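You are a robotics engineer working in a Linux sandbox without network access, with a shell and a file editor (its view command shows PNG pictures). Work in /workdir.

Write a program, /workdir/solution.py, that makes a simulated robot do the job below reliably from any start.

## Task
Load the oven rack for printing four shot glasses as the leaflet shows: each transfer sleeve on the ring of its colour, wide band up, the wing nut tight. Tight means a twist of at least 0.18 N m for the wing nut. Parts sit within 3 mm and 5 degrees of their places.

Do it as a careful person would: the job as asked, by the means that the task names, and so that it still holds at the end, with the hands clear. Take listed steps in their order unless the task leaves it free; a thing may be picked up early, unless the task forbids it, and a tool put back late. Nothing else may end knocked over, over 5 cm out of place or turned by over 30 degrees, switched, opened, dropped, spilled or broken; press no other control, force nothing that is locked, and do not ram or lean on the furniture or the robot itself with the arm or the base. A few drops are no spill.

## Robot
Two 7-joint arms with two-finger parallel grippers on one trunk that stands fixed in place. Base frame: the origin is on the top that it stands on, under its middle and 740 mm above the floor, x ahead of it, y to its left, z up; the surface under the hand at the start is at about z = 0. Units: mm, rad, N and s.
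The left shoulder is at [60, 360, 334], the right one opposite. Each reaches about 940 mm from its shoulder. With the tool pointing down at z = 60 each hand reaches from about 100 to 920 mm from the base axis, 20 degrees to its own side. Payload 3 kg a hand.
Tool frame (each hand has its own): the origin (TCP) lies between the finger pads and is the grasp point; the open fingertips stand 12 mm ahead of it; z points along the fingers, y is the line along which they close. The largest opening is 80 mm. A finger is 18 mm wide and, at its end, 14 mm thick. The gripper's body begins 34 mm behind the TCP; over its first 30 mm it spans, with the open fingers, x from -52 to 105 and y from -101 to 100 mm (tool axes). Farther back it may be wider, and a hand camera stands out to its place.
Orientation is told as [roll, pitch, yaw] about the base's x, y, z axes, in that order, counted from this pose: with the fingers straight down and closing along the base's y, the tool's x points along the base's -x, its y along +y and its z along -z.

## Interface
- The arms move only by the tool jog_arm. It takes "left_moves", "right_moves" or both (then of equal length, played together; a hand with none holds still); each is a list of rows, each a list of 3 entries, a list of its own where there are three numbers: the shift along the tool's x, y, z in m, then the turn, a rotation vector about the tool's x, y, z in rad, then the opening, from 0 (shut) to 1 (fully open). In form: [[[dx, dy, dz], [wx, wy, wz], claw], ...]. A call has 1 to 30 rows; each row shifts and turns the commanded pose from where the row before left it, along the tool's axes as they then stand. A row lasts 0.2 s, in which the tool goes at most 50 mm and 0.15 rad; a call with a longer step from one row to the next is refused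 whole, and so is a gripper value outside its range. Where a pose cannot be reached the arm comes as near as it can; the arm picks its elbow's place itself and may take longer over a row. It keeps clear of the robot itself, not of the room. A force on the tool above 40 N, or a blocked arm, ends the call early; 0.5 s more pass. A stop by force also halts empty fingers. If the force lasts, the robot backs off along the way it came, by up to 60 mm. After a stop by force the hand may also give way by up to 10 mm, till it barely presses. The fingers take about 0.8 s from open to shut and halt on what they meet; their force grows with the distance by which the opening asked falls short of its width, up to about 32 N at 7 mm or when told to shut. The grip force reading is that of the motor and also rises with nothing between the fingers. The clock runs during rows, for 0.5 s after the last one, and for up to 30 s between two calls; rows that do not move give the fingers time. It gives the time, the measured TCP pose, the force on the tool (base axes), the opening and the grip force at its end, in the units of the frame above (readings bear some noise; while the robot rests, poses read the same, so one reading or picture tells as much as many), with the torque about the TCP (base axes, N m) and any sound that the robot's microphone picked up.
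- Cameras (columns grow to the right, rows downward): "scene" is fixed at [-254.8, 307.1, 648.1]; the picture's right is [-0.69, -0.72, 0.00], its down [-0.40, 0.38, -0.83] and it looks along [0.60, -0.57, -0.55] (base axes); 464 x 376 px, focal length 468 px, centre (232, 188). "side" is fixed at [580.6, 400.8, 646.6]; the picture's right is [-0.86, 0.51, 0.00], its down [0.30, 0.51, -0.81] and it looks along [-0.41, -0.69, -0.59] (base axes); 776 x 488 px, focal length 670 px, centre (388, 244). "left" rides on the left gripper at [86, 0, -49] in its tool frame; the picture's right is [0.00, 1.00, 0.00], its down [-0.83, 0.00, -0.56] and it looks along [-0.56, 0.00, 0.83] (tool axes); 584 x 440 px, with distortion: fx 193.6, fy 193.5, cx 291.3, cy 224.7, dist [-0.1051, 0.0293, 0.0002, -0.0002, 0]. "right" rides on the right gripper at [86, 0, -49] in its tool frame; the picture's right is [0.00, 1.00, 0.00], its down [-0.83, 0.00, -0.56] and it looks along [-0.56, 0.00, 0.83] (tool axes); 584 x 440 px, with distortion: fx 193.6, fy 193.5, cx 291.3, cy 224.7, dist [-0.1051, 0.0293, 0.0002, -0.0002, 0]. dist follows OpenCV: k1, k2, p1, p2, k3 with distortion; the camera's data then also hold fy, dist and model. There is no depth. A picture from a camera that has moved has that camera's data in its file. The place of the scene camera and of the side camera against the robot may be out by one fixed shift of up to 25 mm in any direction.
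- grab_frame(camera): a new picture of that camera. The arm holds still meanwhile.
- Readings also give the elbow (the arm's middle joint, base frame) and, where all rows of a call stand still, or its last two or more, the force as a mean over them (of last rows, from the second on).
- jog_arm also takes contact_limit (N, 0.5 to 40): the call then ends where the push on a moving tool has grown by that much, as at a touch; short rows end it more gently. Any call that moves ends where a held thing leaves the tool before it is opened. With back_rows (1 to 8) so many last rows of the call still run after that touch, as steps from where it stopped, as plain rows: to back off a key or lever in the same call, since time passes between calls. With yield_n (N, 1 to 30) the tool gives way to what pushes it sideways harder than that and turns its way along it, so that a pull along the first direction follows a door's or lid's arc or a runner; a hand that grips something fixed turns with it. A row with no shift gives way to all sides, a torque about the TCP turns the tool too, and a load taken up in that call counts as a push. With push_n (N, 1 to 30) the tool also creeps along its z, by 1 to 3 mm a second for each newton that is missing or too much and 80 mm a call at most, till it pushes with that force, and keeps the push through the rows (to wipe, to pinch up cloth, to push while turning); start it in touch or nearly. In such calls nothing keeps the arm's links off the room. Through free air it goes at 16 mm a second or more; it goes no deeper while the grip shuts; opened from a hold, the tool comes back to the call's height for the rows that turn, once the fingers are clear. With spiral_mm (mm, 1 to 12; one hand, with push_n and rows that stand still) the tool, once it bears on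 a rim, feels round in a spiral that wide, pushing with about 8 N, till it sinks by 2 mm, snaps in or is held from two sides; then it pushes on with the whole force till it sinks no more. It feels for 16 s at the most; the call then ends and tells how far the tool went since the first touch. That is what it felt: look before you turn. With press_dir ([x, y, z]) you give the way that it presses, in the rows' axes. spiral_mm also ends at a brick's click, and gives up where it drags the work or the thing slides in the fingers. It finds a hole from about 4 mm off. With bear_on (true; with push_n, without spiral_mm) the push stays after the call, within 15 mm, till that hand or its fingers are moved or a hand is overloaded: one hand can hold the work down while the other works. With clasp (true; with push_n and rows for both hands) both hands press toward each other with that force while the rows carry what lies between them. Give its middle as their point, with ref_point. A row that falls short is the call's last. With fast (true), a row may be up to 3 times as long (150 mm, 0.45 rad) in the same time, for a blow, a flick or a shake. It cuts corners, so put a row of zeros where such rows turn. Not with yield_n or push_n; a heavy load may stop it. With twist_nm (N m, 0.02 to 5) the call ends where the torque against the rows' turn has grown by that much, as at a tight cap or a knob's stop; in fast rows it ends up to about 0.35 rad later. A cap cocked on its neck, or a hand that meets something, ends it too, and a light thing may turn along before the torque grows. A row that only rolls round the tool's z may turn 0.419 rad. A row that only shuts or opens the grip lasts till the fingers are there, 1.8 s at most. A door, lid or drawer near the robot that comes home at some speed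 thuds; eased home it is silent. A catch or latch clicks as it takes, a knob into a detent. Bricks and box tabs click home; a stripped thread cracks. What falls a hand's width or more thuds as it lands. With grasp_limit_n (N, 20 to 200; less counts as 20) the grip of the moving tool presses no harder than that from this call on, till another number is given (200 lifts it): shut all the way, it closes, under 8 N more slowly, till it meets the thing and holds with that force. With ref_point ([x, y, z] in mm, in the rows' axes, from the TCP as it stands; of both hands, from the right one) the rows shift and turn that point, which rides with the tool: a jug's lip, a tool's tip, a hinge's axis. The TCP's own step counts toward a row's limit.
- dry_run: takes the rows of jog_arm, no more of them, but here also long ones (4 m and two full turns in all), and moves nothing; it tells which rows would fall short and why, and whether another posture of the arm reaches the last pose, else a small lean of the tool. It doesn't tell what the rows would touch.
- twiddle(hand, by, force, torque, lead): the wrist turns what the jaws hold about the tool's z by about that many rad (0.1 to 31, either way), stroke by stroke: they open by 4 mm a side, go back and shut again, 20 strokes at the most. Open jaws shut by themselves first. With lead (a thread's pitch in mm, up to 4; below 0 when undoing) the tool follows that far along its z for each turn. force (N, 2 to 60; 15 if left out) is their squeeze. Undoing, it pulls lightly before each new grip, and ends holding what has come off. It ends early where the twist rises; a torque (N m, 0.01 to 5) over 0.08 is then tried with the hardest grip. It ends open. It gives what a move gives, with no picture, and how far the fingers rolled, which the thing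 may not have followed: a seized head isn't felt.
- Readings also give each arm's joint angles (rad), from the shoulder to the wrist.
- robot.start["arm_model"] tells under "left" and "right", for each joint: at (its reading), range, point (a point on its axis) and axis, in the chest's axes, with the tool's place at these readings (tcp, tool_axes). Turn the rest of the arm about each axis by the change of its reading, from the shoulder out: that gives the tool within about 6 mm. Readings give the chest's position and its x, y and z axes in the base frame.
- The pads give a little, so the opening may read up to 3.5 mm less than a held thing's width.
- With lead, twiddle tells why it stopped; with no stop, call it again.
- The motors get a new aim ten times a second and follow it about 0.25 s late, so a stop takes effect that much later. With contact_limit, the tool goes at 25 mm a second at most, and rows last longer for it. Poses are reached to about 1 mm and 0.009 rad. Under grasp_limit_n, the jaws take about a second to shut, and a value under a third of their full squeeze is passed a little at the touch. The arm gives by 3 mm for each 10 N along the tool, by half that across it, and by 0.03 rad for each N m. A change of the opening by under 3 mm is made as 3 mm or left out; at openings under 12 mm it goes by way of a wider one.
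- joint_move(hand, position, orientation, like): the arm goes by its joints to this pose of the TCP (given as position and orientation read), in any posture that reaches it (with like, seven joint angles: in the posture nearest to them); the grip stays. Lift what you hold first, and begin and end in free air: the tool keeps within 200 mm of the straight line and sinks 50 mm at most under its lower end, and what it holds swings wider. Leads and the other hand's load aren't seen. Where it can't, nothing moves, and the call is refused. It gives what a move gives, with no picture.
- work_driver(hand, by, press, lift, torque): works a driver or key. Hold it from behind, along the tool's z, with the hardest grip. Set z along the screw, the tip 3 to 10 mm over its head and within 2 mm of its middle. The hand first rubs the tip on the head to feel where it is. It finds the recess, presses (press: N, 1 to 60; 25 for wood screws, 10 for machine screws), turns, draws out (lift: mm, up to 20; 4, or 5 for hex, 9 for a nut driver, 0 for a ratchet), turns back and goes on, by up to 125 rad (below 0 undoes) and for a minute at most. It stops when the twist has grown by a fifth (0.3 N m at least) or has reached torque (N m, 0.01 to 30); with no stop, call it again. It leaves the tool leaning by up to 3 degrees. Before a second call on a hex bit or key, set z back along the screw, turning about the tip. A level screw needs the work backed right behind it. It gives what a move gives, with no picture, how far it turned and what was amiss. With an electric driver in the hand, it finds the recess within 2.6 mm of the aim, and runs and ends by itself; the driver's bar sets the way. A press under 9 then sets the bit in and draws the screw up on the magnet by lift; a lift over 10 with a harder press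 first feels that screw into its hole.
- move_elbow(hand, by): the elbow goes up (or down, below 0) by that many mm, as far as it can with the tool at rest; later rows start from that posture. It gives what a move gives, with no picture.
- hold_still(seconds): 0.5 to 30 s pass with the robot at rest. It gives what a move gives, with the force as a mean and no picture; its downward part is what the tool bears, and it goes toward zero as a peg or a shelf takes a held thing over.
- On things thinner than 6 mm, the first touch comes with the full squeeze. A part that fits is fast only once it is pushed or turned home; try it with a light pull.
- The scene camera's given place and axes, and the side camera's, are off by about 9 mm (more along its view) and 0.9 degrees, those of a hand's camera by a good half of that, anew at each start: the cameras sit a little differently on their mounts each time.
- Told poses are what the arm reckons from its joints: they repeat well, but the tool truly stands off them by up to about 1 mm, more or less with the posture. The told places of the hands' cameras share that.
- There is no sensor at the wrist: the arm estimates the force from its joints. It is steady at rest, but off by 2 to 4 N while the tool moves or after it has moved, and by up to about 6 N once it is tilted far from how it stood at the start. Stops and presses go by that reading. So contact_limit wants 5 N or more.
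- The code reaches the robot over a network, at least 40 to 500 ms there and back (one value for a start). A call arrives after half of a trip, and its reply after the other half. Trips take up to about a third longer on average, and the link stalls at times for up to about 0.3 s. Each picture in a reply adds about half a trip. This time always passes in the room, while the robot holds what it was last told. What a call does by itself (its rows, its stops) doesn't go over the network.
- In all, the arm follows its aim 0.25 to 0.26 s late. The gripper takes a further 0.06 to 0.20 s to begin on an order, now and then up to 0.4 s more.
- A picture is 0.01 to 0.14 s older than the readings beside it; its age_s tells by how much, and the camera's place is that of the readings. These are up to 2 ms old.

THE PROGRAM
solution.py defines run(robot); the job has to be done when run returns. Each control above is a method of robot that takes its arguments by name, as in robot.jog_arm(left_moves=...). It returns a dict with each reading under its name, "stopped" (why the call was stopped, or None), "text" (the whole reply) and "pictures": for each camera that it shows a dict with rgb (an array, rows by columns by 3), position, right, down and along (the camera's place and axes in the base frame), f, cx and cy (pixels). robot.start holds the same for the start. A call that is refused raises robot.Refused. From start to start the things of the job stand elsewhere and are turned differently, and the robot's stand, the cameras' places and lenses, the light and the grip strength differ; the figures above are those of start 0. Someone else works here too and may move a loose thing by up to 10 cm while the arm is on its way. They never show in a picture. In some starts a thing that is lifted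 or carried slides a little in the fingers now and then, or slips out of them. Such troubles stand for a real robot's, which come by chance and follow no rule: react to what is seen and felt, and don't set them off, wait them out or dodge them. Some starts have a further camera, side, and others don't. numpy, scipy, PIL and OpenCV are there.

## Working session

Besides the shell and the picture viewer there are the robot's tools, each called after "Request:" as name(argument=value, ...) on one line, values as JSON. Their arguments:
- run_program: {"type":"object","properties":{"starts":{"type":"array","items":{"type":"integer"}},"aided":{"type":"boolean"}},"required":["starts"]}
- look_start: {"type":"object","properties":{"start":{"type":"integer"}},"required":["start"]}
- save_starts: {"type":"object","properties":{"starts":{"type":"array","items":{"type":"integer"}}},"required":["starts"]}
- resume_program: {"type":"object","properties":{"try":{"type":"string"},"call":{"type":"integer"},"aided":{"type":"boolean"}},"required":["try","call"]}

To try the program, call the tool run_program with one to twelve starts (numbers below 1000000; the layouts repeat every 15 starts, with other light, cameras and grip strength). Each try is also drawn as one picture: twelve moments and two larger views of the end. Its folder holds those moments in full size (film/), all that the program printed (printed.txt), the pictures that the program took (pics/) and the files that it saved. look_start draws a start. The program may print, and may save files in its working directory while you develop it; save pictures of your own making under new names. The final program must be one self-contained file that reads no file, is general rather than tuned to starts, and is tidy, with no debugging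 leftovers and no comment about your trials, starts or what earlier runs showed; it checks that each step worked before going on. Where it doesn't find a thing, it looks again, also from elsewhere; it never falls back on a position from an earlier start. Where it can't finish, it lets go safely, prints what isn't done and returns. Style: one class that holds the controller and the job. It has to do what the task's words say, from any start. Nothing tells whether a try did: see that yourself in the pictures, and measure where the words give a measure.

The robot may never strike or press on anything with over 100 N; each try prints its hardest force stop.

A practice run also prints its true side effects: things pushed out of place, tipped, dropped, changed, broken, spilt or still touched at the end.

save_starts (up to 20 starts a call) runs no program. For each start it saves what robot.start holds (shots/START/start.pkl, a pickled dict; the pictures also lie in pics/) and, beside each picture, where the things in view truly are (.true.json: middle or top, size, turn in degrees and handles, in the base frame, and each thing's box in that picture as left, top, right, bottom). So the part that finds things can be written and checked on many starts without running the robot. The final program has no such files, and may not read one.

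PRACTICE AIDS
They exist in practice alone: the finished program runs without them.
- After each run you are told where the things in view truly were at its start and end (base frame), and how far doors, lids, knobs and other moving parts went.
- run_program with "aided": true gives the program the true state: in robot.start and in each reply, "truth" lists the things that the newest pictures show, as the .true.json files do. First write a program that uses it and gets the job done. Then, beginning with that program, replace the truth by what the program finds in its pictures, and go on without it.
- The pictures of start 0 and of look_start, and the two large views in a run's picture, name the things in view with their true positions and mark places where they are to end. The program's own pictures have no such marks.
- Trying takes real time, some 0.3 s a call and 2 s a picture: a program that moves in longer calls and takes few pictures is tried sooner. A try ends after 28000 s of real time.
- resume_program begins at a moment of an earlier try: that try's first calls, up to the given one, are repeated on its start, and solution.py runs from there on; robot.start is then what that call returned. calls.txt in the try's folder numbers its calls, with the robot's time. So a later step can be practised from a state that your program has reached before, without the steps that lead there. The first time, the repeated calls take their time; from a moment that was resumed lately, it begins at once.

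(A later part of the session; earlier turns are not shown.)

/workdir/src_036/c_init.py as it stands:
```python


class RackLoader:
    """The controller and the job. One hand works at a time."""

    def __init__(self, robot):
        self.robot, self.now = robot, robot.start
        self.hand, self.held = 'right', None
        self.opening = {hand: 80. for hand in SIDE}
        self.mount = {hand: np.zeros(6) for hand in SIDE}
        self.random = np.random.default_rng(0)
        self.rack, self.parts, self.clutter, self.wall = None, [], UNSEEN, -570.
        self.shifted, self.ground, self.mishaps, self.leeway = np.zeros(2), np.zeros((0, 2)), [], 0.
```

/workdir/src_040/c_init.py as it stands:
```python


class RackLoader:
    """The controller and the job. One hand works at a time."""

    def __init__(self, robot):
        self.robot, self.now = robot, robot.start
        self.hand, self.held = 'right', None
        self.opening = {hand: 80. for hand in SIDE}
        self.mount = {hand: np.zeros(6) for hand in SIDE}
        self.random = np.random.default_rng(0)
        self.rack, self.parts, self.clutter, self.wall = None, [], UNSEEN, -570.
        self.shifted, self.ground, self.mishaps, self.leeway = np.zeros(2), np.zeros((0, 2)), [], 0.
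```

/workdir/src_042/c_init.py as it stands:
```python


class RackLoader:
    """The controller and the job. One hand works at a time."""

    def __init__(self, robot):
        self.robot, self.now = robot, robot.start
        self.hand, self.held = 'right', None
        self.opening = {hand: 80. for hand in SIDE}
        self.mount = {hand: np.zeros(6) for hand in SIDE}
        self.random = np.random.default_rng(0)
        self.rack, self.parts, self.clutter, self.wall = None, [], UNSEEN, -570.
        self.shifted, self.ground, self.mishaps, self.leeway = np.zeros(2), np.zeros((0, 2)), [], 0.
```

```bash
cd /workdir; cat src/d_move.py
```

```text
    # ---- readings and plain moves ----

    def reading(self, name):
        return np.array(self.now[f'{self.hand}_{name}'])

    def pose(self):
        return self.reading('position'), Rotation.from_euler('xyz', self.reading('orientation')).as_matrix() @ DOWN

    def other_arm(self):
        """The resting arm and the camera mast as balls."""
        hand = OTHER[self.hand]
        return np.vstack(arm_balls(hand, np.array(self.now[hand + '_joint angles'])) + [MAST])

    def load(self):
        """The held part as balls in the tool's frame."""
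        return balls_of(self.held) if self.held else NO_BALLS

    def jog(self, rows, **options):
        """Plays rows of (shift in mm, turn); False if the call was stopped."""
        claw = min(self.opening[self.hand] / 80, 1.)
        rows = [[(np.asarray(shift) / 1000).tolist(), np.asarray(spin, float).tolist(), claw] for shift, spin in rows]
        self.now = self.robot.jog_arm(**{self.hand + '_moves': rows}, **options)
        return not self.now['stopped']

    def line(self, tcp, axes=None, step=20., **options):
        """Moves the TCP straight to a pose; False if the move was stopped."""
        start, start_axes = self.pose()
        spin = np.zeros(3) if axes is None else Rotation.from_matrix(start_axes.T @ axes).as_rotvec()
        count = int(np.clip(np.ceil(max(length(tcp - start) / step, length(spin) / .12)), 1, 30))
        steps = [start_axes @ Rotation.from_rotvec(spin * row / count).as_matrix() for row in range(count)]
        return self.jog([((tcp - start) @ at / count, spin / count) for at in steps], **options)

    def roll(self, angle, speed=.39, **options):
        """Rolls the tool about its own axis; gives the angle that it made."""
        before, count = self.reading('joint angles')[6], int(abs(angle) / speed) + 1
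        self.jog([(np.zeros(3), UP * angle / count)] * count, **options)
        return SIDE[self.hand] * (self.reading('joint angles')[6] - before)

    def grip(self, opening, **options):
        """Drives the fingers to an opening and returns the width that they reach."""
        self.opening[self.hand] = opening
        self.jog([(np.zeros(3), np.zeros(3))], **options)
        return self.reading('width')

    # ---- planning ----

    def on_rack(self, x, y, z):
        return self.rack.foot + turn(2, self.rack.yaw) @ (x, y, z)

    def posts(self, *left_out):
        """All that stands on the table, as upright posts."""
        if self.rack is None:
            return self.clutter
        posts = [(*self.on_rack(0, 0, 0)[:2], 6, ROD_TOP)]
        posts += [(*self.on_rack(*peg, 0)[:2], 15.5, PEG_TOP) for peg in PEGS.values()]
        posts += [(*self.on_rack(x, y, 0)[:2], 20, PLATE) for x in np.linspace(-68, 68, 7) for y in (-68, 68)]
        posts += [(*self.on_rack(x, y, 0)[:2], 20, PLATE) for y in np.linspace(-45, 45, 5) for x in (-68, 68)]
        for part in self.parts:
            if not any(part is other for other in left_out):
                balls = balls_of(part)
                posts += [(x, y, radius, z + (radius if z > 2 else 4)) for x, y, z, radius in balls]
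        return np.vstack([posts, self.clutter, BEYOND])

    def room_gap(self, balls, posts):
        near = posts[posts[:, 3] > (balls[..., 2] - balls[..., 3]).min() - 40]
        bounds = np.minimum.reduce([AREA[1] + 25 - balls[..., 0], balls[..., 1] - self.wall, balls[..., 2] + 8])
        return np.minimum((bounds - balls[..., 3]).min(-1), post_gap(balls, near)) + self.leeway

    def arm_ease(self, q, posts):
        """How well the links keep off the robot and the room: 1 is ample, 0 touches."""
        links = arm_balls(self.hand, q)
        robot = np.minimum(ball_gap(np.concatenate(links[:3], -2), np.concatenate(links[5:], -2)),
                           ball_gap(np.concatenate(links[3:], -2), self.other_arm()))
        elbow = self.room_gap(np.concatenate(links[2:5], -2), posts)
        forearm = self.room_gap(links[5], posts)
        wrist = np.minimum(self.room_gap(links[6], posts), links[6][..., 0].min(-1) - BEHIND)
        return np.minimum.reduce([(robot - 12) / 20, (elbow - 25) / 35, (forearm - 14) / 25, (wrist - 6) / 25])

    def postures(self, points, axes, opening, posts, sweep=0.):
        """For each tool attitude, the ease of a stroke through its points, and the posture at the first.

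        sweep: a roll about the tool's z that has to be possible at the last point.
        """
        points = points.transpose(1, 0, 2)
        reach = length(posts[:, :2] - points[0, :, :2].mean(0)) - posts[:, 2]
        fine = np.concatenate([points[:1]] + [np.linspace(a, b, 4)[1:] for a, b in zip(points, points[1:])])
        hand_ease = self.room_gap(placed(hand_balls(self.hand, opening), axes, fine), posts[reach < 260]).min(0) / 8
        hand_ease = np.minimum(hand_ease, ball_gap(placed(HAND_ZONE, axes, fine), STAND_ZONE).min(0) / 12 - .2)
        rolls = np.arange(JOINT_LOW[6] + .05, JOINT_HIGH[6], .12)
        branches = [grid.ravel() for grid in np.meshgrid(rolls, [1, -1], [1, -1])]
        q, slack = joint_angles(self.hand, points[0, :, None], axes[:, None], *branches)
        valid = (slack > .02) & (abs(q[..., 0]) < 2.2) & (hand_ease > 0)[:, None]
        which, q, slack = np.nonzero(valid)[0], [q[valid]], slack[valid]
        for shift in np.diff(points, axis=0):
            after, left = glide(self.hand, q[-1], shift[which])
            q, slack = q + [after], np.where(abs(after - q[-1]).max(-1) < .9, np.minimum(slack, left), -1)
        if sweep:
            q += [q[-1] + SIDE[self.hand] * roll * np.eye(7)[6] for roll in np.linspace(0, sweep, 9)[1:]]
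        q, slack = np.array(q), np.minimum(slack, slack_of(q[-1]))
        ease, best = np.full(len(axes), -1.), np.zeros((len(axes), 7))
        for index in np.unique(which[slack > .02]):
            rows = (which == index) & (slack > .02)
            starts, each = q[0, rows], np.minimum(slack[rows] / .15, self.arm_ease(q[:, rows], posts[reach < 400]).min(0))
            each = np.minimum(each, min(hand_ease[index], 1.4)) - .04 * length(starts - self.reading('joint angles'))
            each = np.minimum(each, each * .4 ** sum(length(starts - mishap) < .4 for mishap in self.mishaps))
            ease[index], best[index] = each.max(), starts[each.argmax()]
        return ease, best

    def strokes(self, part, hold, posts):
        """The best way in to a part's place for each tool yaw: its ease, and the posture and the part's foot at the hover."""
        sort, yaws, pitch = hold.sort, part.yaw + YAWS, hold.pitch
        if part.lean:
            yaws, pitch = np.array([part.yaw + np.pi * (pitch > 0)]), pitch - np.sign(pitch) * part.lean
        top = sort.entry + 30 if part.seat else 165 - sort.hold * np.cos(part.lean)
        heights = (max(105, top), clear_height(part), sort.release if part.seat else part.foot[2])
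        axes = attitude(yaws, pitch)
        to_tcp = sort.hold * part.axes[:, 2] + hold.side * sort.aside * axes[..., 1] - apply(axes, PADS)
        around = posts[length(posts[:, :2] - part.foot[:2]) > 8]
        load = placed(part_balls(part.name), part.axes, np.zeros(3))
        ways = [SimpleNamespace(yaw=yaw, pitch=pitch, ease=-9.) for yaw in yaws]
        for out in (40, 0, 80):
            feet = np.tile([[*part.foot[:2], z] for z in heights], (len(yaws), 1, 1))
            feet[:, 0] += out * heading(yaws)
            eases, postures = self.postures(feet + to_tcp[:, None], axes, sort.opening, around)
            gaps = post_gap(placed(load, np.eye(3), np.linspace(feet[:, 1], feet[:, 0], 6)), around)
            eases[gaps.min(0) < np.minimum(gaps[0] - 1, 8)] = -1
            for way, ease, q, hover in zip(ways, eases, postures, feet[:, 0]):
                if ease > way.ease + .1:
                    way.ease, way.q, way.hover = ease, q, hover
            if sum(way.ease > .8 for way in ways) > len(ways) / 7:
                break
        return ways

    def plan_transfer(self, part, goal, *left_out):
        """One hold that suits both the part's place and the goal, with the ways in to both; or None."""
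        posts, best, fits = self.posts(part, *left_out), None, True
        if part.name not in ROUND:
            fits = abs(fold(YAWS[:, None] - YAWS, 2 * np.pi / SORTS[part.name].fold)) < .01
        if part.name == 'nut':
            fits = (abs(fold(YAWS[:, None], np.pi)) < .53) & (fits | bool(goal.seat))
        for hold in holds(part):
            if best and best.worth > .58 - .03 * hold.rank and hold.rank > best.rank:
                break
            picks = self.strokes(part, hold, posts)
            if max(way.ease for way in picks) <= 0:
                continue
            places = self.strokes(goal, hold, posts)
            pick, place = np.meshgrid(*([way.ease for way in ways] for ways in (picks, places)), indexing='ij')
            both = np.where(fits, np.minimum(pick, place) + .05 * (pick + place), -9)
            i, j = np.unravel_index(both.argmax(), both.shape)
            hold.pick, hold.place, hold.ease = picks[i], places[j], min(pick[i, j], place[i, j])
            hold.worth = hold.ease - .03 * hold.rank
            if hold.ease > 0 and (best is None or hold.worth > best.worth):
                best = hold
        return best

    def plan_rack_shift(self):
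        """A nearby free place for the rack at which the arms reach all of it well."""
        loose = [balls_of(part) for part in self.parts if not part.seat]
        discs = np.vstack([balls[:, [0, 1, 3]] for balls in loose] + [self.clutter[:, :3]])
        pegs = np.array([self.on_rack(*peg, 0)[:2] for peg in PEGS.values()]) - self.rack.foot[:2]

        def gaps(xy):
            beyond = abs((discs[:, :2] - xy) @ turn(2, self.rack.yaw)[:2, :2]) - PLATE_HALF
            return length(np.maximum(beyond, 0)) - discs[:, 2]

        def worth(xy):
            left_arm = np.linspace(SHOULDER[:2] * (1, -1), xy, 80)
            return (min(length(xy + pegs - SHOULDER[:2]).min(), 175) + min(length(left_arm - SHOULDER[:2]).min(), 205)
                    - 2 * max(length(xy - left_arm[0]) - 790, 0) - .2 * length(xy - self.rack.foot[:2]))

        here, least = self.rack.foot[:2], np.minimum(gaps(self.rack.foot[:2]) - .5, 6)
        grid = np.mgrid[-RACK_PLAY:RACK_PLAY + 1:4, -RACK_PLAY:RACK_PLAY + 1:4].reshape(2, -1).T
        places = [xy for xy in here - self.shifted + grid[length(grid) <= RACK_PLAY]
                  if all((gaps(at) > least).all() for at in np.linspace(here, xy, 4))]
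        best = max(places + [here], key=worth)
        return best if worth(best) > worth(here) + 6 else None

    def travel_ease(self, q, posts):
        """The ease of the arm, of the hand with its load, of their height and place, and of the hand's tilt."""
        balls = np.vstack([hand_balls(self.hand, self.opening[self.hand]), self.load()])
        tcp, axes = tool_pose(self.hand, q)
        balls = placed(balls, axes, tcp)
        height = (balls[..., 2] - balls[..., 3]).min(-1)
        return np.stack([self.arm_ease(q, posts), self.room_gap(balls, posts) / 25,
                         (height - 70) / 50, (tcp[..., 0] - AREA[0]) / 50, (-axes[..., 2, 2] - .2) * 4], -1)

    def route(self, goal, posts, detour):
        """A few joint-space corners that lead to the goal posture, or None. detour: not the straight way."""
        start = self.reading('joint angles')
        floors = self.travel_ease(np.array([start, goal]), posts) - .15

        def free(a, b):
            q = np.linspace(a, b, int(length(b - a) / .04) + 2)
            least = np.minimum(*(np.minimum(floor + length(q - end)[:, None], .8) for floor, end in zip(floors, (start, goal))))
            return all((self.travel_ease(q[::step], posts) >= least[::step]).all() for step in (-5, 1))

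        if not detour and free(start, goal):
            return [goal]
        trees = [[[start]], [[goal]]]
        for attempt in range(1500):
            grown, met = trees[attempt % 2], trees[1 - attempt % 2]
            aim = start + (goal - start) * self.random.random() + self.random.normal(0, .3 + attempt / 600, 7)
            aim = np.clip(aim, JOINT_LOW + .1, JOINT_HIGH - .1)
            branch = min(grown, key=lambda way: length(way[-1] - aim))
            aim = branch[-1] + (aim - branch[-1]) * min(1, .7 / length(aim - branch[-1]))
            if not free(branch[-1], aim):
                continue
            grown.append(branch + [aim])
            facing = min(met, key=lambda way: length(way[-1] - aim))
            if free(aim, facing[-1]):
                way = (grown[-1] + facing[::-1])[::1 - 2 * (attempt % 2)]
                corners, at = [], 0
                while at < len(way) - 1:
                    last = len(way) - 1 - (at == 0)
                    at = next(to for to in range(last, at, -1) if to == at + 1 or free(way[at], way[to]))
                    corners.append(way[at])
                return corners
        return None

    def leg(self, goal, depth=0):
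        """One short move by the joints, in halves if the robot will not make it whole."""
        tcp, axes = tool_pose(self.hand, goal)
        try:
            self.now = self.robot.joint_move(hand=self.hand, position=tcp.tolist(), like=goal.tolist(),
                                             orientation=Rotation.from_matrix(axes @ DOWN).as_euler('xyz').tolist())
        except self.robot.Refused:
            middle = (self.reading('joint angles') + goal) / 2
            return depth < 2 and self.leg(middle, depth + 1) and self.leg(goal, depth + 1)
        return not self.now['stopped']

    def swing(self, goal):
        """A straight move in joint space, in legs so short that the robot takes no way of its own."""
        start = self.reading('joint angles')
        return all(map(self.leg, np.linspace(start, goal, int(length(goal - start) / 1.2) + 2)[1:]))

    def travel(self, goal):
        """Takes the arm, with what it holds, to a posture around all that is known; backs off where it is stopped."""
        for attempt in range(4):
            for corner in self.route(goal, self.posts(), detour=attempt > 0) or ():
                before, last_corner = self.now, self.reading('joint angles')
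                if self.swing(corner):
                    if (corner == goal).all():
                        return True
                elif self.now is before or not self.now['stopped']:
                    break
                else:
                    self.swing(last_corner)
                    return False
        return False
```

```bash
cd /workdir; cat src/c_see.py
```

```text
    # ---- seeing ----

    def look(self):
        """A picture from the hand's camera, with all that is needed to measure in it."""
        picture = self.robot.grab_frame(camera=self.hand)['pictures'][self.hand]
        rgb = cv2.GaussianBlur(picture['rgb'].astype(np.float32), (0, 0), .6)
        shade = np.log(rgb + 20)
        tcp, axes = self.pose()
        finger = FINGER + [0, self.reading('width') / 2, 0, 1.5]
        robot = [placed(np.vstack([finger, finger * [1, -1, 1, 1]]), axes, tcp), self.other_arm()]
        robot += arm_balls(self.hand, self.reading('joint angles'))[:3]
        told = Rotation.from_matrix(np.stack([picture[key] for key in ('right', 'down', 'along')], 1)).as_matrix()
        view = SimpleNamespace(
            rgb=rgb, told=(picture['position'], told), focal=(picture['f'], picture['fy']), dist=picture['dist'],
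            centre=(picture['cx'] - .5, picture['cy'] - .5), robot=np.vstack(robot), load=placed(self.load(), axes, tcp),
            floor=np.median(length(shade[2:] - shade[:-2])), grey=np.median(rgb[::4, ::4]),
            white=np.median(chroma(rgb[::4, ::4]), (0, 1)))
        return remount(view, self.mount[self.hand])

    def views_from(self, stations, origin=(0, 0, 0)):
        """Pictures from those stations (x, y, z, yaw, pitch in degrees) that the hand can get to."""
        views = []
        for x, y, z, yaw, pitch in stations:
            axes = attitude(np.radians(yaw + np.array([0, -12, 12])), np.radians(pitch))
            points = (np.add(origin, (x, y, z)) - axes @ EYE)[:, None]
            ease, q = self.postures(points, axes, self.opening[self.hand], self.posts())
            if ease.max() > .3 and self.travel(q[(ease - [0, .2, .2]).argmax()]):
                views.append(self.look())
        return views

    def blockers(self, *left_out):
        """The balls of all known parts that may hide something."""
        return np.vstack([NO_BALLS] + [balls_of(part) for part in self.parts
                                       if not any(part is other for other in left_out)])

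    def refit(self, item, views, reaches=(4, 2.5, 1.5), rise=.001, tilt=.001):
        """A copy of a thing, moved to where the pictures show it, with the quality of the fit."""
        def stage(view):
            return lambda p: (view, item.foot + p[:3], Rotation.from_rotvec(p[3:] / 50).as_matrix() @ item.axes)

        blockers, found = self.blockers(item), copy(item)
        views = sorted((view for view in views if in_sight(view, item.foot[None] + 10 * UP)[0]),
                       key=lambda view: length(view.eye - item.foot))[:8] or views[:1]
        spread = (8, 8, rise, tilt, tilt, 8 if item.lean or item.name not in ROUND else .001)
        fitted, found.quality = match([(item.name, blockers, stage(view)) for view in views], spread, reaches)
        put(found, *stage(None)(fitted)[1:])
        return found

    def spot_rack(self, views):
        """Where the four coloured rings most likely lie."""
        layers = [from_above(view, PLATE) for view in views]
        tint = blend([(chroma(rgb) - view.white, weight) for view, (rgb, weight) in zip(views, layers)])
        rings = {}
        for colour in PEGS:
            like = likeness(tint, colour).astype(np.float32)
            rings[colour] = cv2.filter2D(like, -1, disc(24, 36)) - cv2.filter2D(like, -1, disc(39, 47))
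        best = (-1, None)
        for yaw in np.radians(np.arange(0, 360, 2)):
            scores = np.array([np.roll(rings[colour], -np.rint(turn(2, yaw)[:2, :2] @ peg / CELL).astype(int), (0, 1))
                               for colour, peg in PEGS.items()])
            score = scores.mean(0) + scores.min(0)
            if score.max() > best[0]:
                best = score.max(), thing('rack', next(peaks(score, 1, 0))[0], fold(yaw))
        return best[1]

    def rings_agree(self, rack, views):
        """Whether the rings in sight have the colours that they would have with the rack at that place."""
        marks = []
        for view, (colour, peg) in product(views, PEGS.items()):
            points = rack.foot + circle(RING_RADIUS - 5, PLATE, peg) @ rack.axes.T
            rgb = sample(view.rgb, project(view, points))[in_sight(view, points, self.blockers())]
            marks += list(likeness(chroma(rgb) - view.white, colour))
        return np.mean(marks or 0) > .35

    def sight_rack(self, view, rise=.001):
        """Looks whether the rack is still about where it was, and takes over its place."""
        rack = self.refit(self.rack, [view], (8, 6, 4, 2.5, 1.5), rise)
        seen = rack.quality > .4 and self.rings_agree(rack, [view])
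        if seen:
            self.move_rack(rack)
        return seen

    def calibrate(self, rack, views):
        """Fits the rack, with its load, and the camera's seat on the hand together; False if they are not borne out."""
        def stage(view, item, mount):
            return lambda p: (remount(view, mount + p[3:]),
                              rack.foot + (*p[:2], 0) + turn(2, p[2] / 100) @ (item.foot - rack.foot),
                              turn(2, p[2] / 100) @ item.axes)

        before, fits = self.rack, []
        self.move_rack(rack)
        items = [rack] + [part for part in self.parts if part.seat and part.name in ('wrap', 'cross')]
        for tilt in [np.zeros(3), *circle(3.5, 0, count=8)]:
            mount = self.mount[self.hand] + (0, 0, 0, *tilt)
            sights = [(item.name, self.blockers(item), stage(view, item, mount)) for view in views for item in items]
            fits.append((*match(sights, [30] * 3 + [10] * 3 + [2] * 3, (8, 6, 4, 3, 2, 1.5, 1.5)), mount))
            if fits[-1][1] > .55:
                break
        fitted, quality, mount = max(fits, key=lambda fit: fit[1])
        remounted = [remount(view, mount + fitted[3:]) for view in views]
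        self.move_rack(thing('rack', rack.foot + (*fitted[:2], 0), rack.yaw + fitted[2] / 100))
        if quality < .4 or not self.rings_agree(self.rack, remounted):
            self.move_rack(before)
            return False
        self.mount[self.hand], views[:] = mount + fitted[3:], remounted
        return True

    def find_rack(self, views):
        return len(views) > 2 and (self.rack and self.calibrate(self.rack, views) or self.calibrate(self.spot_rack(views), views))

    def move_rack(self, rack):
        """Takes over a new place of the rack, for all that sits on it too."""
        for part in self.parts:
            if part.seat:
                change = rack.axes @ self.rack.axes.T
                put(part, rack.foot + change @ (part.foot - self.rack.foot), change @ part.axes)
        self.rack = rack

    def spot_parts(self, views, name, count):
        """Up to so many parts of a sort that stand on the table: by rim and colour, then by their whole outline."""
        z = {'cross': 2., 'nut': 12.}.get(name, SORTS[name].height)
        inside = blend([(np.dstack([chroma(rgb) - view.white, rgb.mean(2) / view.grey]), weight)
                        for view in views for rgb, weight in [from_above(view, z)]])
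        inside = cv2.filter2D(inside.astype(np.float32), -1, disc(0, .8 * SORTS[name].radius))
        tint, grey = inside[..., :2], inside[..., 2]
        colours = np.array([likeness(tint, colour) for colour in PEGS])
        suits = {'glass': (grey > .6) & (length(tint) < .25), 'sleeve': colours.max(0) > .3,
                 'nut': likeness(tint, 'brass') > .3}.get(name, (grey < .75) & (length(tint) < .3))
        yaws, field = [0.] if name in ROUND else np.arange(0, 2 * np.pi / SORTS[name].fold, .08), edges_from_above(views, z)
        scores = np.array([outline_score(field, thing(name, (0, 0, 0), yaw)) for yaw in yaws])
        score = scores.max(0) * (suits & (self.off_rack(table_points(0)) > 5))
        turned, colour, found, kept = scores.argmax(0), colours.argmax(0), [], []
        for foot, cell in peaks(score, count + 3, 25):
            part = self.refit(thing(name, foot, yaws[turned[cell]], colour=name == 'sleeve' and list(PEGS)[colour[cell]]), views)
            part.quality += .3 * score[cell]
            if score[cell] > .2 and part.quality > .57:
                found.append(part)
        for part in sorted(found, key=lambda part: -part.quality):
            if all(length(part.foot - other.foot) > 25 and (not part.colour or part.colour != other.colour) for other in kept):
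                kept.append(part)
        return kept[:count]

    def spot_fallen(self, views, name):
        """A round part that lies on its side, if there is one; takes more pictures of its ends."""
        sort, places = SORTS[name], table_points(0)
        yaws, field = np.arange(0, np.pi, .07), edges_from_above(views, sort.radius)
        scores = np.array([outline_score(field, lying(name, (0, 0), yaw)) for yaw in yaws])
        taken = np.vstack([self.blockers(), self.clutter[self.clutter[:, 3] > 2 * sort.radius + 12]])[:, :2]
        free = (cKDTree(taken).query(places[..., :2])[0] > sort.radius + 4) & (places[..., 1] > self.wall + sort.radius - 8)
        near = cKDTree(self.ground).query(places[..., :2])[0] < 130
        score, turned = scores.max(0) * (free & near & (self.off_rack(places) > -20)), scores.argmax(0)
        colour = name == 'sleeve' and min(set(PEGS) - {part.colour for part in self.parts})
        found = []
        for (middle, cell), along in product(peaks(score, 16, 12), (-12, 0, 12)):
            yaw, propped = yaws[turned[cell]], dict(rise=6, tilt=4) if self.off_rack(middle) < 45 else {}
            found.append(self.refit(lying(name, middle + along * heading(yaw), yaw, colour), views, SEARCH, **propped))
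        part = max(found, key=lambda part: part.quality)
        if part.quality < .42:
            return []
        views += self.views_from([(*out * heading(part.yaw)[:2], z, 0, 34) for out, z in END_STATIONS], middle_of(part))
        part = self.refit(part, views)
        return [max(part, end_for_end(part), key=lambda way: self.topness(way, views))] if part.quality > .5 else []

    def spot_dropped_nut(self, views):
        """The nut in whatever way it has come to lie, if it is there: by its colour, then by its outline."""
        brass = blend([(likeness(chroma(rgb) - view.white, 'brass')[..., None], weight)
                       for view in views for rgb, weight in [from_above(view, 10)]])
        score, found = cv2.filter2D(brass[..., 0], -1, disc(0, 14)), []
        for (middle, cell), yaw, lean in product(peaks(score, 2, 40), YAWS[::4], np.radians([0, 90, 126, 170])):
            nut = thing('nut', middle, yaw, lean)
            put(nut, middle + 10 * (UP - nut.axes[:, 2]), nut.axes @ turn(2, np.pi / 2))
            found.append(self.refit(nut, views, SEARCH, rise=4, tilt=10))
            found[-1].quality += 2 * score[cell]
        nut = max(found, key=lambda fit: fit.quality)
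        nut.lean = np.arccos(nut.axes[2, 2]) if nut.axes[2, 2] < .85 else 0.
        return [nut] if nut.quality > 1.4 else []

    def walls(self, part, views, heights):
        """The chroma and the brightness of a round part's wall at some heights, for each picture that shows it there."""
        for view in views:
            eye = (view.eye - part.foot) @ part.axes - heights[-1] * UP
            rim = (SORTS[part.name].radius + .5) * heading(np.arctan2(eye[1], eye[0]) + np.linspace(-.4, .4, 5))
            points = part.foot + (rim + np.outer(heights, UP)[:, None]) @ part.axes.T
            seen = in_sight(view, points, self.blockers(part))
            if length(eye[:2]) > .3 * length(eye) and seen.mean() > .6:
                rgb = sample(view.rgb, project(view, points))[seen]
                yield chroma(rgb) - view.white, rgb.max(-1).mean() / view.grey

    def topness(self, part, views):
        """How much a lying part's top looks like one: a sleeve has its wide band there, a glass no shadowed mouth."""
        if part.name == 'sleeve':
            return np.median([length(tint).mean() - .5 for tint, _ in self.walls(part, views, BAND)] or 0)
        points, marks = part.foot + np.array([[(x, y, 80) for y in (-5, 0, 5)] for x in (-8, 10)]) @ part.axes.T, []
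        for view in views:
            ray = view.eye - points[0, 1]
            if ray @ part.axes[:, 2] > .3 * length(ray) and in_sight(view, points, self.blockers()).all():
                upper, lower = sample(view.rgb, project(view, points))
                marks.append(np.log(upper.mean() / lower.mean()))
        return np.median(marks or 0)

    def shows(self, part, views):
        """Whether the pictures bear out a part on its seat: a sleeve by its wide band, a wrap by its dark, plain wall."""
        if part.name == 'sleeve':
            return np.median([likeness(tint, part.seat).mean() for tint, _ in self.walls(part, views, BAND)] or 1) > .25
        if part.name == 'wrap':
            return np.median([light + 2 * length(tint).mean() for tint, light in self.walls(part, views, MOTIF)] or 0) < .75
        return self.refit(part, views, rise=3).quality > .35

    def off_rack(self, points):
        return (abs((points - self.rack.foot) @ self.rack.axes)[..., :2] - PLATE_HALF).max(-1)

    def find_wall(self, views):
        """The first long line on the table beyond the rack and the parts, else a line just beyond them."""
        outermost = min(item.foot[1] for item in self.parts + [self.rack])
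        field, places = edges_from_above(views, 0), table_points(0)
        lines = cv2.blur(-field[abs(places[:, 0, 0] - 300) < 220, :, 0].mean(0)[None], (3, 1))[0]
        lines[places[0, :, 1] > outermost - 25] = 0
        return places[0, lines.argmax(), 1] + 3 if lines.max() > .4 else outermost - 45

    def map_clutter(self, views):
        """Upright posts that cover all else that stands on the table; specks in the air are left out."""
        clouds = [stereo(view, sorted(views, key=lambda other: length(other.eye - view.eye)
                                      + 200 * length(other.axes[:, 2] - view.axes[:, 2]))[1:5]) for view in views]
        sure = [cloud[cKDTree(np.vstack(clouds[:k] + clouds[k + 1:])).query(cloud, 4)[0][:, -1] < 7]
                for k, cloud in enumerate(clouds)]
        points = np.vstack(sure)
        points = points[(points[:, 2] > 12) & (self.off_rack(points) > 14) & (points[:, 1] > self.wall + 25)
                        & (length(points[:, :2] - SHOULDER[:2]) > 130) & (length(points[:, :2] + SHOULDER[:2] * (-1, 1)) > 130)]
        known = self.blockers()
        points = points[(length(points[:, None, :2] - known[:, :2]) - known[:, 3]).min(1, initial=99) > 13]
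        points = points[cKDTree(points).query(points, 12)[0][:, -1] < 15]
        uncovered, posts = points[np.argsort(-points[:, 2])], []
        while len(uncovered):
            x, y, z = uncovered[0]
            radius = 6 + z / 16
            if np.ptp(points[length(points[:, :2] - (x, y)) < 3 * radius], axis=0).max() > z / 4:
                posts.append((x, y, radius, z + 3))
            uncovered = uncovered[length(uncovered[:, :2] - (x, y)) > 1.4 * radius]
        return np.reshape(posts, (-1, 4))

    def survey(self, doubted=None):
        """Finds the rack, the loose parts and all that is in the way, each time from somewhat different places.

        doubted: a sort whose seated parts have to be seen again.
        """
        self.parts = [part for part in self.parts if part.seat]
        self.clutter, offset = np.vstack([self.clutter, UNSEEN]), self.random.uniform(-20, 20, 3) * bool(self.rack)
        views = self.views_from(HIGH_STATIONS, offset)
        if not self.find_rack(views):
            views += self.views_from(SPARE_STATIONS, offset)
            if not self.find_rack(views):
                raise Unfinished('the rack is not to be seen')
        high = len(views)
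        views += self.views_from(RACK_STATIONS, self.rack.foot)
        self.calibrate(self.rack, views)
        self.parts = [part for part in self.parts if part.name != doubted or self.shows(part, views)]
        for spare in (SPARE_STATIONS, ()):
            self.parts = [part for part in self.parts if part.seat]
            if doubted == 'nut' and self.missing('nut'):
                self.parts += self.spot_dropped_nut(views)
            for name in ('sleeve', 'wrap', 'cross', 'nut', 'glass'):
                self.parts += self.spot_parts(views, name, self.missing(name)) if self.missing(name) else []
            if not any(map(self.missing, SORTS)):
                break
            views += self.views_from(spare, offset)
        for part in self.parts:
            if not part.seat:
                found = self.refit(part, views, (2, 1.5))
                propped = self.refit(part, views, (8, 6, 4, 2.5, 1.5), rise=8, tilt=8)
                if propped.quality > found.quality + .12 and propped.foot[2] > 2:
                    found = propped
                put(part, found.foot, found.axes)
                self.ground = np.vstack([self.ground, part.foot[:2]])
        self.wall = self.find_wall(views)
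        self.clutter = self.map_clutter(views[:high])
        for name in filter(self.missing, ROUND):
            self.parts += self.spot_fallen(views, name)
            self.clutter = self.map_clutter(views[:high])

    def missing(self, name):
        return len(self.seats(name)) - sum(part.name == name for part in self.parts)
```

```bash
cd /workdir; sed -n 997,1030p runs/047_start167/trace.txt | cut -c1-220; ls runs/047_start167/film runs/047_start167/pics | tail -30; cat dev/st.py; cat dev/build.py; cat dev/hook.py
```

```text
   > fetch <nut [ 444.   -304.36   -0.  ] y178 q0.78> {sort={height=22.00 radius=9.00 hold=13.00 opening=34.00 width=17.00 entry=118.00 seat=111.00 aside=0.00 squeeze=0.00 release=111.00 fold=2 soft=False} pitch=0.59 sid
      JM extra 0.3 cpu 0.6 dq 0.65 off 0.01
      #415 joint r t574 [355.1, -165.5, 143.5] [-2, 18, -8] F [-1.1, -1.6, 0.4] Tz -0.04 w 40.3 0.1 q [-0.9, -0.5, 1.5, 2.6, 0.8, 1.1, 0.0]   
      JM extra 0.1 cpu 0.0 dq 0.64 off 0.01
      #416 joint r t576 [416.9, -202.2, 153.8] [9, 18, -76] F [0.5, 1.2, -0.7] Tz -0.25 w 40.3 0.1 q [-0.9, -0.5, 1.4, 2.7, 1.4, 0.8, 0.7]   
      JM extra 0.1 cpu 0.0 dq 0.62 off 0.05
      #417 joint r t578 [441.6, -306.2, 168.8] [0, 34, -152] F [0.6, 1.3, -0.3] Tz -0.13 w 40.3 0.0 q [-0.9, -0.5, 1.2, 2.9, 1.9, 0.5, 1.3]   
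      #418 jog_a r t580 [441.7, -306.0, 168.8] [0, 34, -152] F [1.0, 1.4, -0.2] Tz -0.13 w 34.4 0.0   
      #419 pic [123]
     < refit <nut [ 444.   -304.36   -0.  ] y178 q0.78> [view] [6 4 2.50 1.50] = <nut [ 443.7  -303.79   -0.  ] y178 q0.63>
    < sight <nut [ 443.7  -303.79   -0.  ] y178 q0.78> = True
      #420 jog_a r t582 [441.5, -304.9, 42.3] [0, 34, -152] F [1.3, 1.2, 0.6] Tz -0.03 w 34.4 0.1   
      #421 pic [124]
     < refit <nut [ 443.7  -303.79   -0.  ] y178 q0.78> [view] [6 4 2.50 1.50] = <nut [ 444.42 -303.54   -0.  ] y177 q0.64>
    < sight <nut [ 444.42 -303.54   -0.  ] y177 q0.78> = True
      #422 jog_a r t584 [442.1, -304.7, 39.2] [0, 34, -153] F [1.8, 1.2, 1.0] Tz 0.05 w 34.4 0.2   
      #423 jog_a r t585 [441.8, -304.6, 17.3] [0, 34, -153] F [1.8, -0.4, 0.8] Tz 0.29 w 34.4 0.1 {'contact_limit': 7}  
      #424 jog_a r t587 [441.8, -304.6, 17.3] [0, 34, -153] F [1.7, -0.1, 0.8] Tz 0.26 w 15.9 42.8   
      #425 jog_a r t588 [441.3, -304.9, 42.2] [0, 34, -152] F [1.5, 1.3, -1.8] Tz -0.13 w 15.9 42.6   
      #426 jog_a r t590 [441.4, -306.3, 169.3] [0, 34, -153] F [1.4, -0.3, -2.8] Tz -0.32 w 15.9 42.9   
      #427 pic [125]
    < measure_held view = None
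   < fetch  = True (8s)
   > deliver <nut [ 444.42 -303.54   -0.  ] y177 q0.78> <nut [ 271.05 -266.22  111.57] y-0 @rod> {yaw=0.65 pitch=0.59 ease=1.39 hover=[ 302.83 -241.94  148.  ]} 0.13
      JM extra 0.6 cpu 0.0 dq 0.58 off 0.06
      #428 joint r t593 [424.6, -228.2, 165.5] [13, 21, -83] F [0.9, 0.3, -0.8] Tz -0.09 w 0.0 29.7 q [-0.8, -0.5, 1.2, 2.8, 1.4, 0.7, 0.7]  STOP stopped (right hand): the held thing left the tool; the commanded pose is 
      JM extra 0.7 cpu 0.0 dq 0.56 off 0.05
      #429 joint r t596 [441.6, -306.1, 169.9] [-1, 34, -153] F [0.7, 1.5, -1.0] Tz -0.22 w 0.0 29.8 q [-0.8, -0.4, 1.1, 2.8, 1.9, 0.4, 1.3]   
   < deliver  = False
      #430 jog_a r t597 [442.1, -305.9, 169.9] [-1, 34, -153] F [0.6, 0.1, -0.8] Tz -0.17 w 34.0 0.0   
  < transfer  = False (10s)
 < load_next nut = False (11s)
 > survey nut
      JM extra -0.2 cpu 0.0 dq 0.57 off 0.03
607_right.json
607_right.png
609_right.json
609_right.png
611_right.json
611_right.png
613_right.json
613_right.png
617_right.json
617_right.png
619_right.json
619_right.png
621_right.json
621_right.png
623_right.json
623_right.png
625_right.json
625_right.png
627_right.json
627_right.png
629_right.json
629_right.png
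631_right.json
631_right.png
633_right.json
633_right.png
635_right.json
635_right.png
637_right.json
637_right.png
import sys,pickle,time; sys.path.insert(0,'/workdir/dev')
import build; exec(build.source())
np.set_printoptions(precision=2,suppress=True,linewidth=220)
def log(run): return pickle.load(open('/workdir/runs/%s/log.pkl'%run,'rb'))
def at(run,k=None,L=None):
    x=RackLoader.__new__(RackLoader); L=L or log(run)
    e=L[-1 if k is None else k]; vars(x).update(pickle.load(open('/workdir/runs/%s/state.pkl'%run,'rb')) if k is None else e['state']); x.now=e['now']
    return x
def view_of(x,e):
    x.now=e['now']; x.robot=SimpleNamespace(grab_frame=lambda camera:{'pictures':{camera:e['picture']}}); return x.look()
def drawmap(x,out,s=1.1):
    im=np.full((int(800*s),int(860*s),3),255,np.uint8); P=lambda p:(int((80-p[1])*s),int((760-p[0])*s))
    for p in sorted(x.posts(),key=lambda p:p[3]):
        c=cv2.applyColorMap(np.uint8([[min(p[3],255)]]),cv2.COLORMAP_JET)[0,0]; cv2.circle(im,P(p),int(p[2]*s),tuple(map(int,c)),-1)
    for v in range(0,800,100): cv2.putText(im,str(v),P((v,75)),0,.4,(0,0,0)); cv2.putText(im,str(-v),P((-20,-v)),0,.4,(0,0,0))
    cv2.line(im,P((0,x.wall)),P((760,x.wall)),(0,0,0)); 
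    for p in x.parts: cv2.putText(im,p.name,P(p.foot),0,.4,(0,0,0))
    cv2.imwrite(out,im)
_at=at
def at(run,k=None,L=None):
    x=_at(run,k,L)
    for p in x.parts+[x.rack]:
        if p is not None and not hasattr(p,'lean'): p.lean=0.
    return x
import sys
R=lambda f:open('/workdir/src/'+f).read()
def source(): return ''.join(map(R,['a_head.py','b_math.py','b_see.py','c_init.py','d_move.py','c_see.py','e_job.py','f_tail.py']))
if __name__=='__main__':
    s=source()
    if 'final' not in sys.argv: s+=open('/workdir/dev/hook.py').read()
    if 'resume' in sys.argv:
        import pickle,base64,re
        run,n,code=sys.argv[2],int(sys.argv[3]),open(sys.argv[4]).read()
        L=pickle.load(open('/workdir/runs/%s/log.pkl'%run,'rb')); e=[e for e in L if e['n']<=n][-1]
        T=open('/workdir/runs/%s/trace.txt'%run).read(); extra=0
        print('state of call',e['n'],e['stack'],'-> resume at call',n+extra)
        s=s.replace('RESUME = None','RESUME = %r'%((base64.b64encode(pickle.dumps(e['state'])),n+extra,code),))
    if 'exp' in sys.argv:
        import pickle,base64
        s=s.replace('RESUME = None','RESUME = %r'%((base64.b64encode(pickle.dumps({})),0,open(sys.argv[2]).read()),))
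    compile(s,'solution.py','exec'); open('/workdir/solution.py','w').write(s); print(len(s.split('\n')),'lines')


# ---------- development hook ----------
import pickle, time, builtins, traceback, copy as _copy
np.set_printoptions(precision=2, suppress=True, linewidth=240)
_T = open('trace.txt', 'w')
def say(*a): builtins.print(*a, file=_T, flush=True)
def _brief(o):
    if isinstance(o, SimpleNamespace):
        if hasattr(o, 'rgb'): return 'view'
        if hasattr(o, 'name'): return '<%s%s %s y%.0f%s%s%s>' % (o.name, ':' + o.colour if getattr(o, 'colour', 0) else '', o.foot, np.degrees(o.yaw), ' tilt%.1f' % np.degrees(np.arccos(min(o.axes[2, 2], 1))) if o.axes[2, 2] < .99999 else '', ' q%.2f' % o.quality if hasattr(o, 'quality') else '', ' @' + o.seat if o.seat else '')
        return '{' + ' '.join('%s=%s' % (k, _brief(v)) for k, v in vars(o).items() if k not in ('q',)) + '}'
    if isinstance(o, (list, tuple)): return '[' + ' '.join(map(_brief, o)) + ']' if len(o) < 6 else '[%d]' % len(o)
    if isinstance(o, np.ndarray): return str(o) if o.size < 10 and o.ndim < 2 else 'arr%s' % (o.shape,)
    if isinstance(o, (float, np.floating)): return '%.2f' % o
    return str(o)
class Rec:
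    def __init__(s, r): s.r = r; s.Refused = r.Refused; s.start = r.start; s.n = 0; s.log = []; s.last = 'right'; s.seen = {}; s.truth = []; s.sounds = []
    def __getattr__(s, name):
        def f(**k):
            cpu = min(time.process_time() - getattr(s, 'cpu0') if 'cpu0' in vars(s) else 0, 30); was = s.ctl.now; t0 = vars(s).get('t0', 0)
            try: o = getattr(s.r, name)(**k)
            except s.r.Refused as e:
                say('      REFUSED', name, k.get('position'), str(e)[:160]); raise
            s.n += 1; s.t0 = o.get('t', t0)
            if name == 'joint_move':
                dq = np.subtract(o[k['hand'] + '_joint angles'], was[k['hand'] + '_joint angles']); extra = o['t'] - t0 - cpu - 1.04 - 1.4 * abs(dq).max(); off = abs(np.subtract(o[k['hand'] + '_joint angles'], k['like'])).max()
                say('      JM extra %.1f cpu %.1f dq %.2f off %.2f' % (extra, cpu, abs(dq).max(), off))
            if name == 'grab_frame':
                c = s.ctl; s.truth = o.get('truth') or []
                s.log.append(dict(n=s.n, picture=o['pictures'][k['camera']], now={a: b for a, b in c.now.items() if a != 'pictures'}, truth=s.truth, stack=list(STACK),
                                  state=_copy.deepcopy({a: b for a, b in vars(c).items() if a not in ('robot', 'now')})))
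                say('      #%d pic [%d]' % (s.n, len(s.log) - 1))
                for t in [t for t in s.truth if 'yaw' in t and 'tilt' in t]:
                    old = s.seen.setdefault(t['name'], [])
                    if not any(length(np.subtract(t['centre'], p[0])) < 1.8 and abs(t['tilt'] - p[1]) < 2 for p in old):
                        if len(s.log) > 8: say('        TRUTH', t['name'], t['centre'], 'yaw', t['yaw'], 'tilt', t['tilt'], t['foot_top_z'])
                        old.append((t['centre'], t['tilt']))
            else:
                if name == 'dry_run': say('      dry', o.get('text')); return o
                h = k.get('hand') or ('left' if 'left_moves' in k else 'right' if 'right_moves' in k else s.last); s.last = h
                ex = {a: b for a, b in k.items() if a not in ('left_moves', 'right_moves', 'hand', 'position', 'orientation', 'like')}
                more = {a: b for a, b in o.items() if not a.startswith(('left', 'right', 'chest', 'stop')) and a not in ('t', 'stopped', 'text', 'pictures', 'truth')}
                say('      #%d %s %s t%.0f' % (s.n, name[:5], h[0], o['t']), o[h + '_position'], np.degrees(o[h + '_orientation']).round().astype(int).tolist(), 'F', o[h + '_force'], 'Tz', o[h + '_wrist_torque'][2], 'w', o[h + '_width'], o[h + '_finger_force'],
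                    *(['q', np.round(o[h + '_joint angles'], 1).tolist()] if 'like' in k else []), ex or '', ('STOP ' + str(o['stopped'])[:150]) if o['stopped'] else '', more or '')
            s.cpu0 = time.process_time()
            return o
        return f
STACK = []
def _wrap(name, fn):
    def g(self, *a, **k):
        if name in LOUD: say('%s> %s %s' % (' ' * len(STACK), name, ' '.join(map(_brief, a))))
        STACK.append(name); t = time.time()
        try: r = fn(self, *a, **k)
        finally: STACK.pop()
        if not (name == 'refit' and ('survey' in STACK or 'unchanged' in STACK)): say('%s< %s %s = %s%s' % (' ' * len(STACK), name, '' if name in LOUD else ' '.join(map(_brief, a)), _brief(r), ' (%.0fs)' % (time.time() - t) if time.time() - t > 3 else ''))
        return r
    return g
MUTE = set('rings_agree in_place open_seats topness walls reading other_arm load roll pose joints jog line grip on_rack posts room_gap arm_ease postures strokes travel_ease route leg swing travel look blockers off_rack missing seats move_rack goal run has_slid carry_to hangs held_pose'.split())
LOUD = set('right_nut plan_next plan_clearing withdraw survey transfer fetch insert deliver tighten shift_rack relay set_down inspect'.split())
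for _n, _f in list(vars(RackLoader).items()):
    if callable(_f) and not _n.startswith('_') and _n not in MUTE: setattr(RackLoader, _n, _wrap(_n, _f))
RESUME = None
def run(robot):
    rec = Rec(robot); x = rec.ctl = RackLoader(rec); t = time.time()
    try:
        if RESUME:
            import base64; vars(x).update(pickle.loads(base64.b64decode(RESUME[0]))); rec.n = RESUME[1]; exec(RESUME[2], dict(globals(), x=x, rec=rec))
        else: x.run()
    except Exception: say(traceback.format_exc()); raise
    finally:
        say('END real %.0f s, robot %.0f s, %d calls, %d pics' % (time.time() - t, x.now['t'], rec.n, len(rec.log)))
        pickle.dump(rec.log, open('log.pkl', 'wb')); pickle.dump({a: b for a, b in vars(x).items() if a not in ('robot', 'now')}, open('state.pkl', 'wb'))
```

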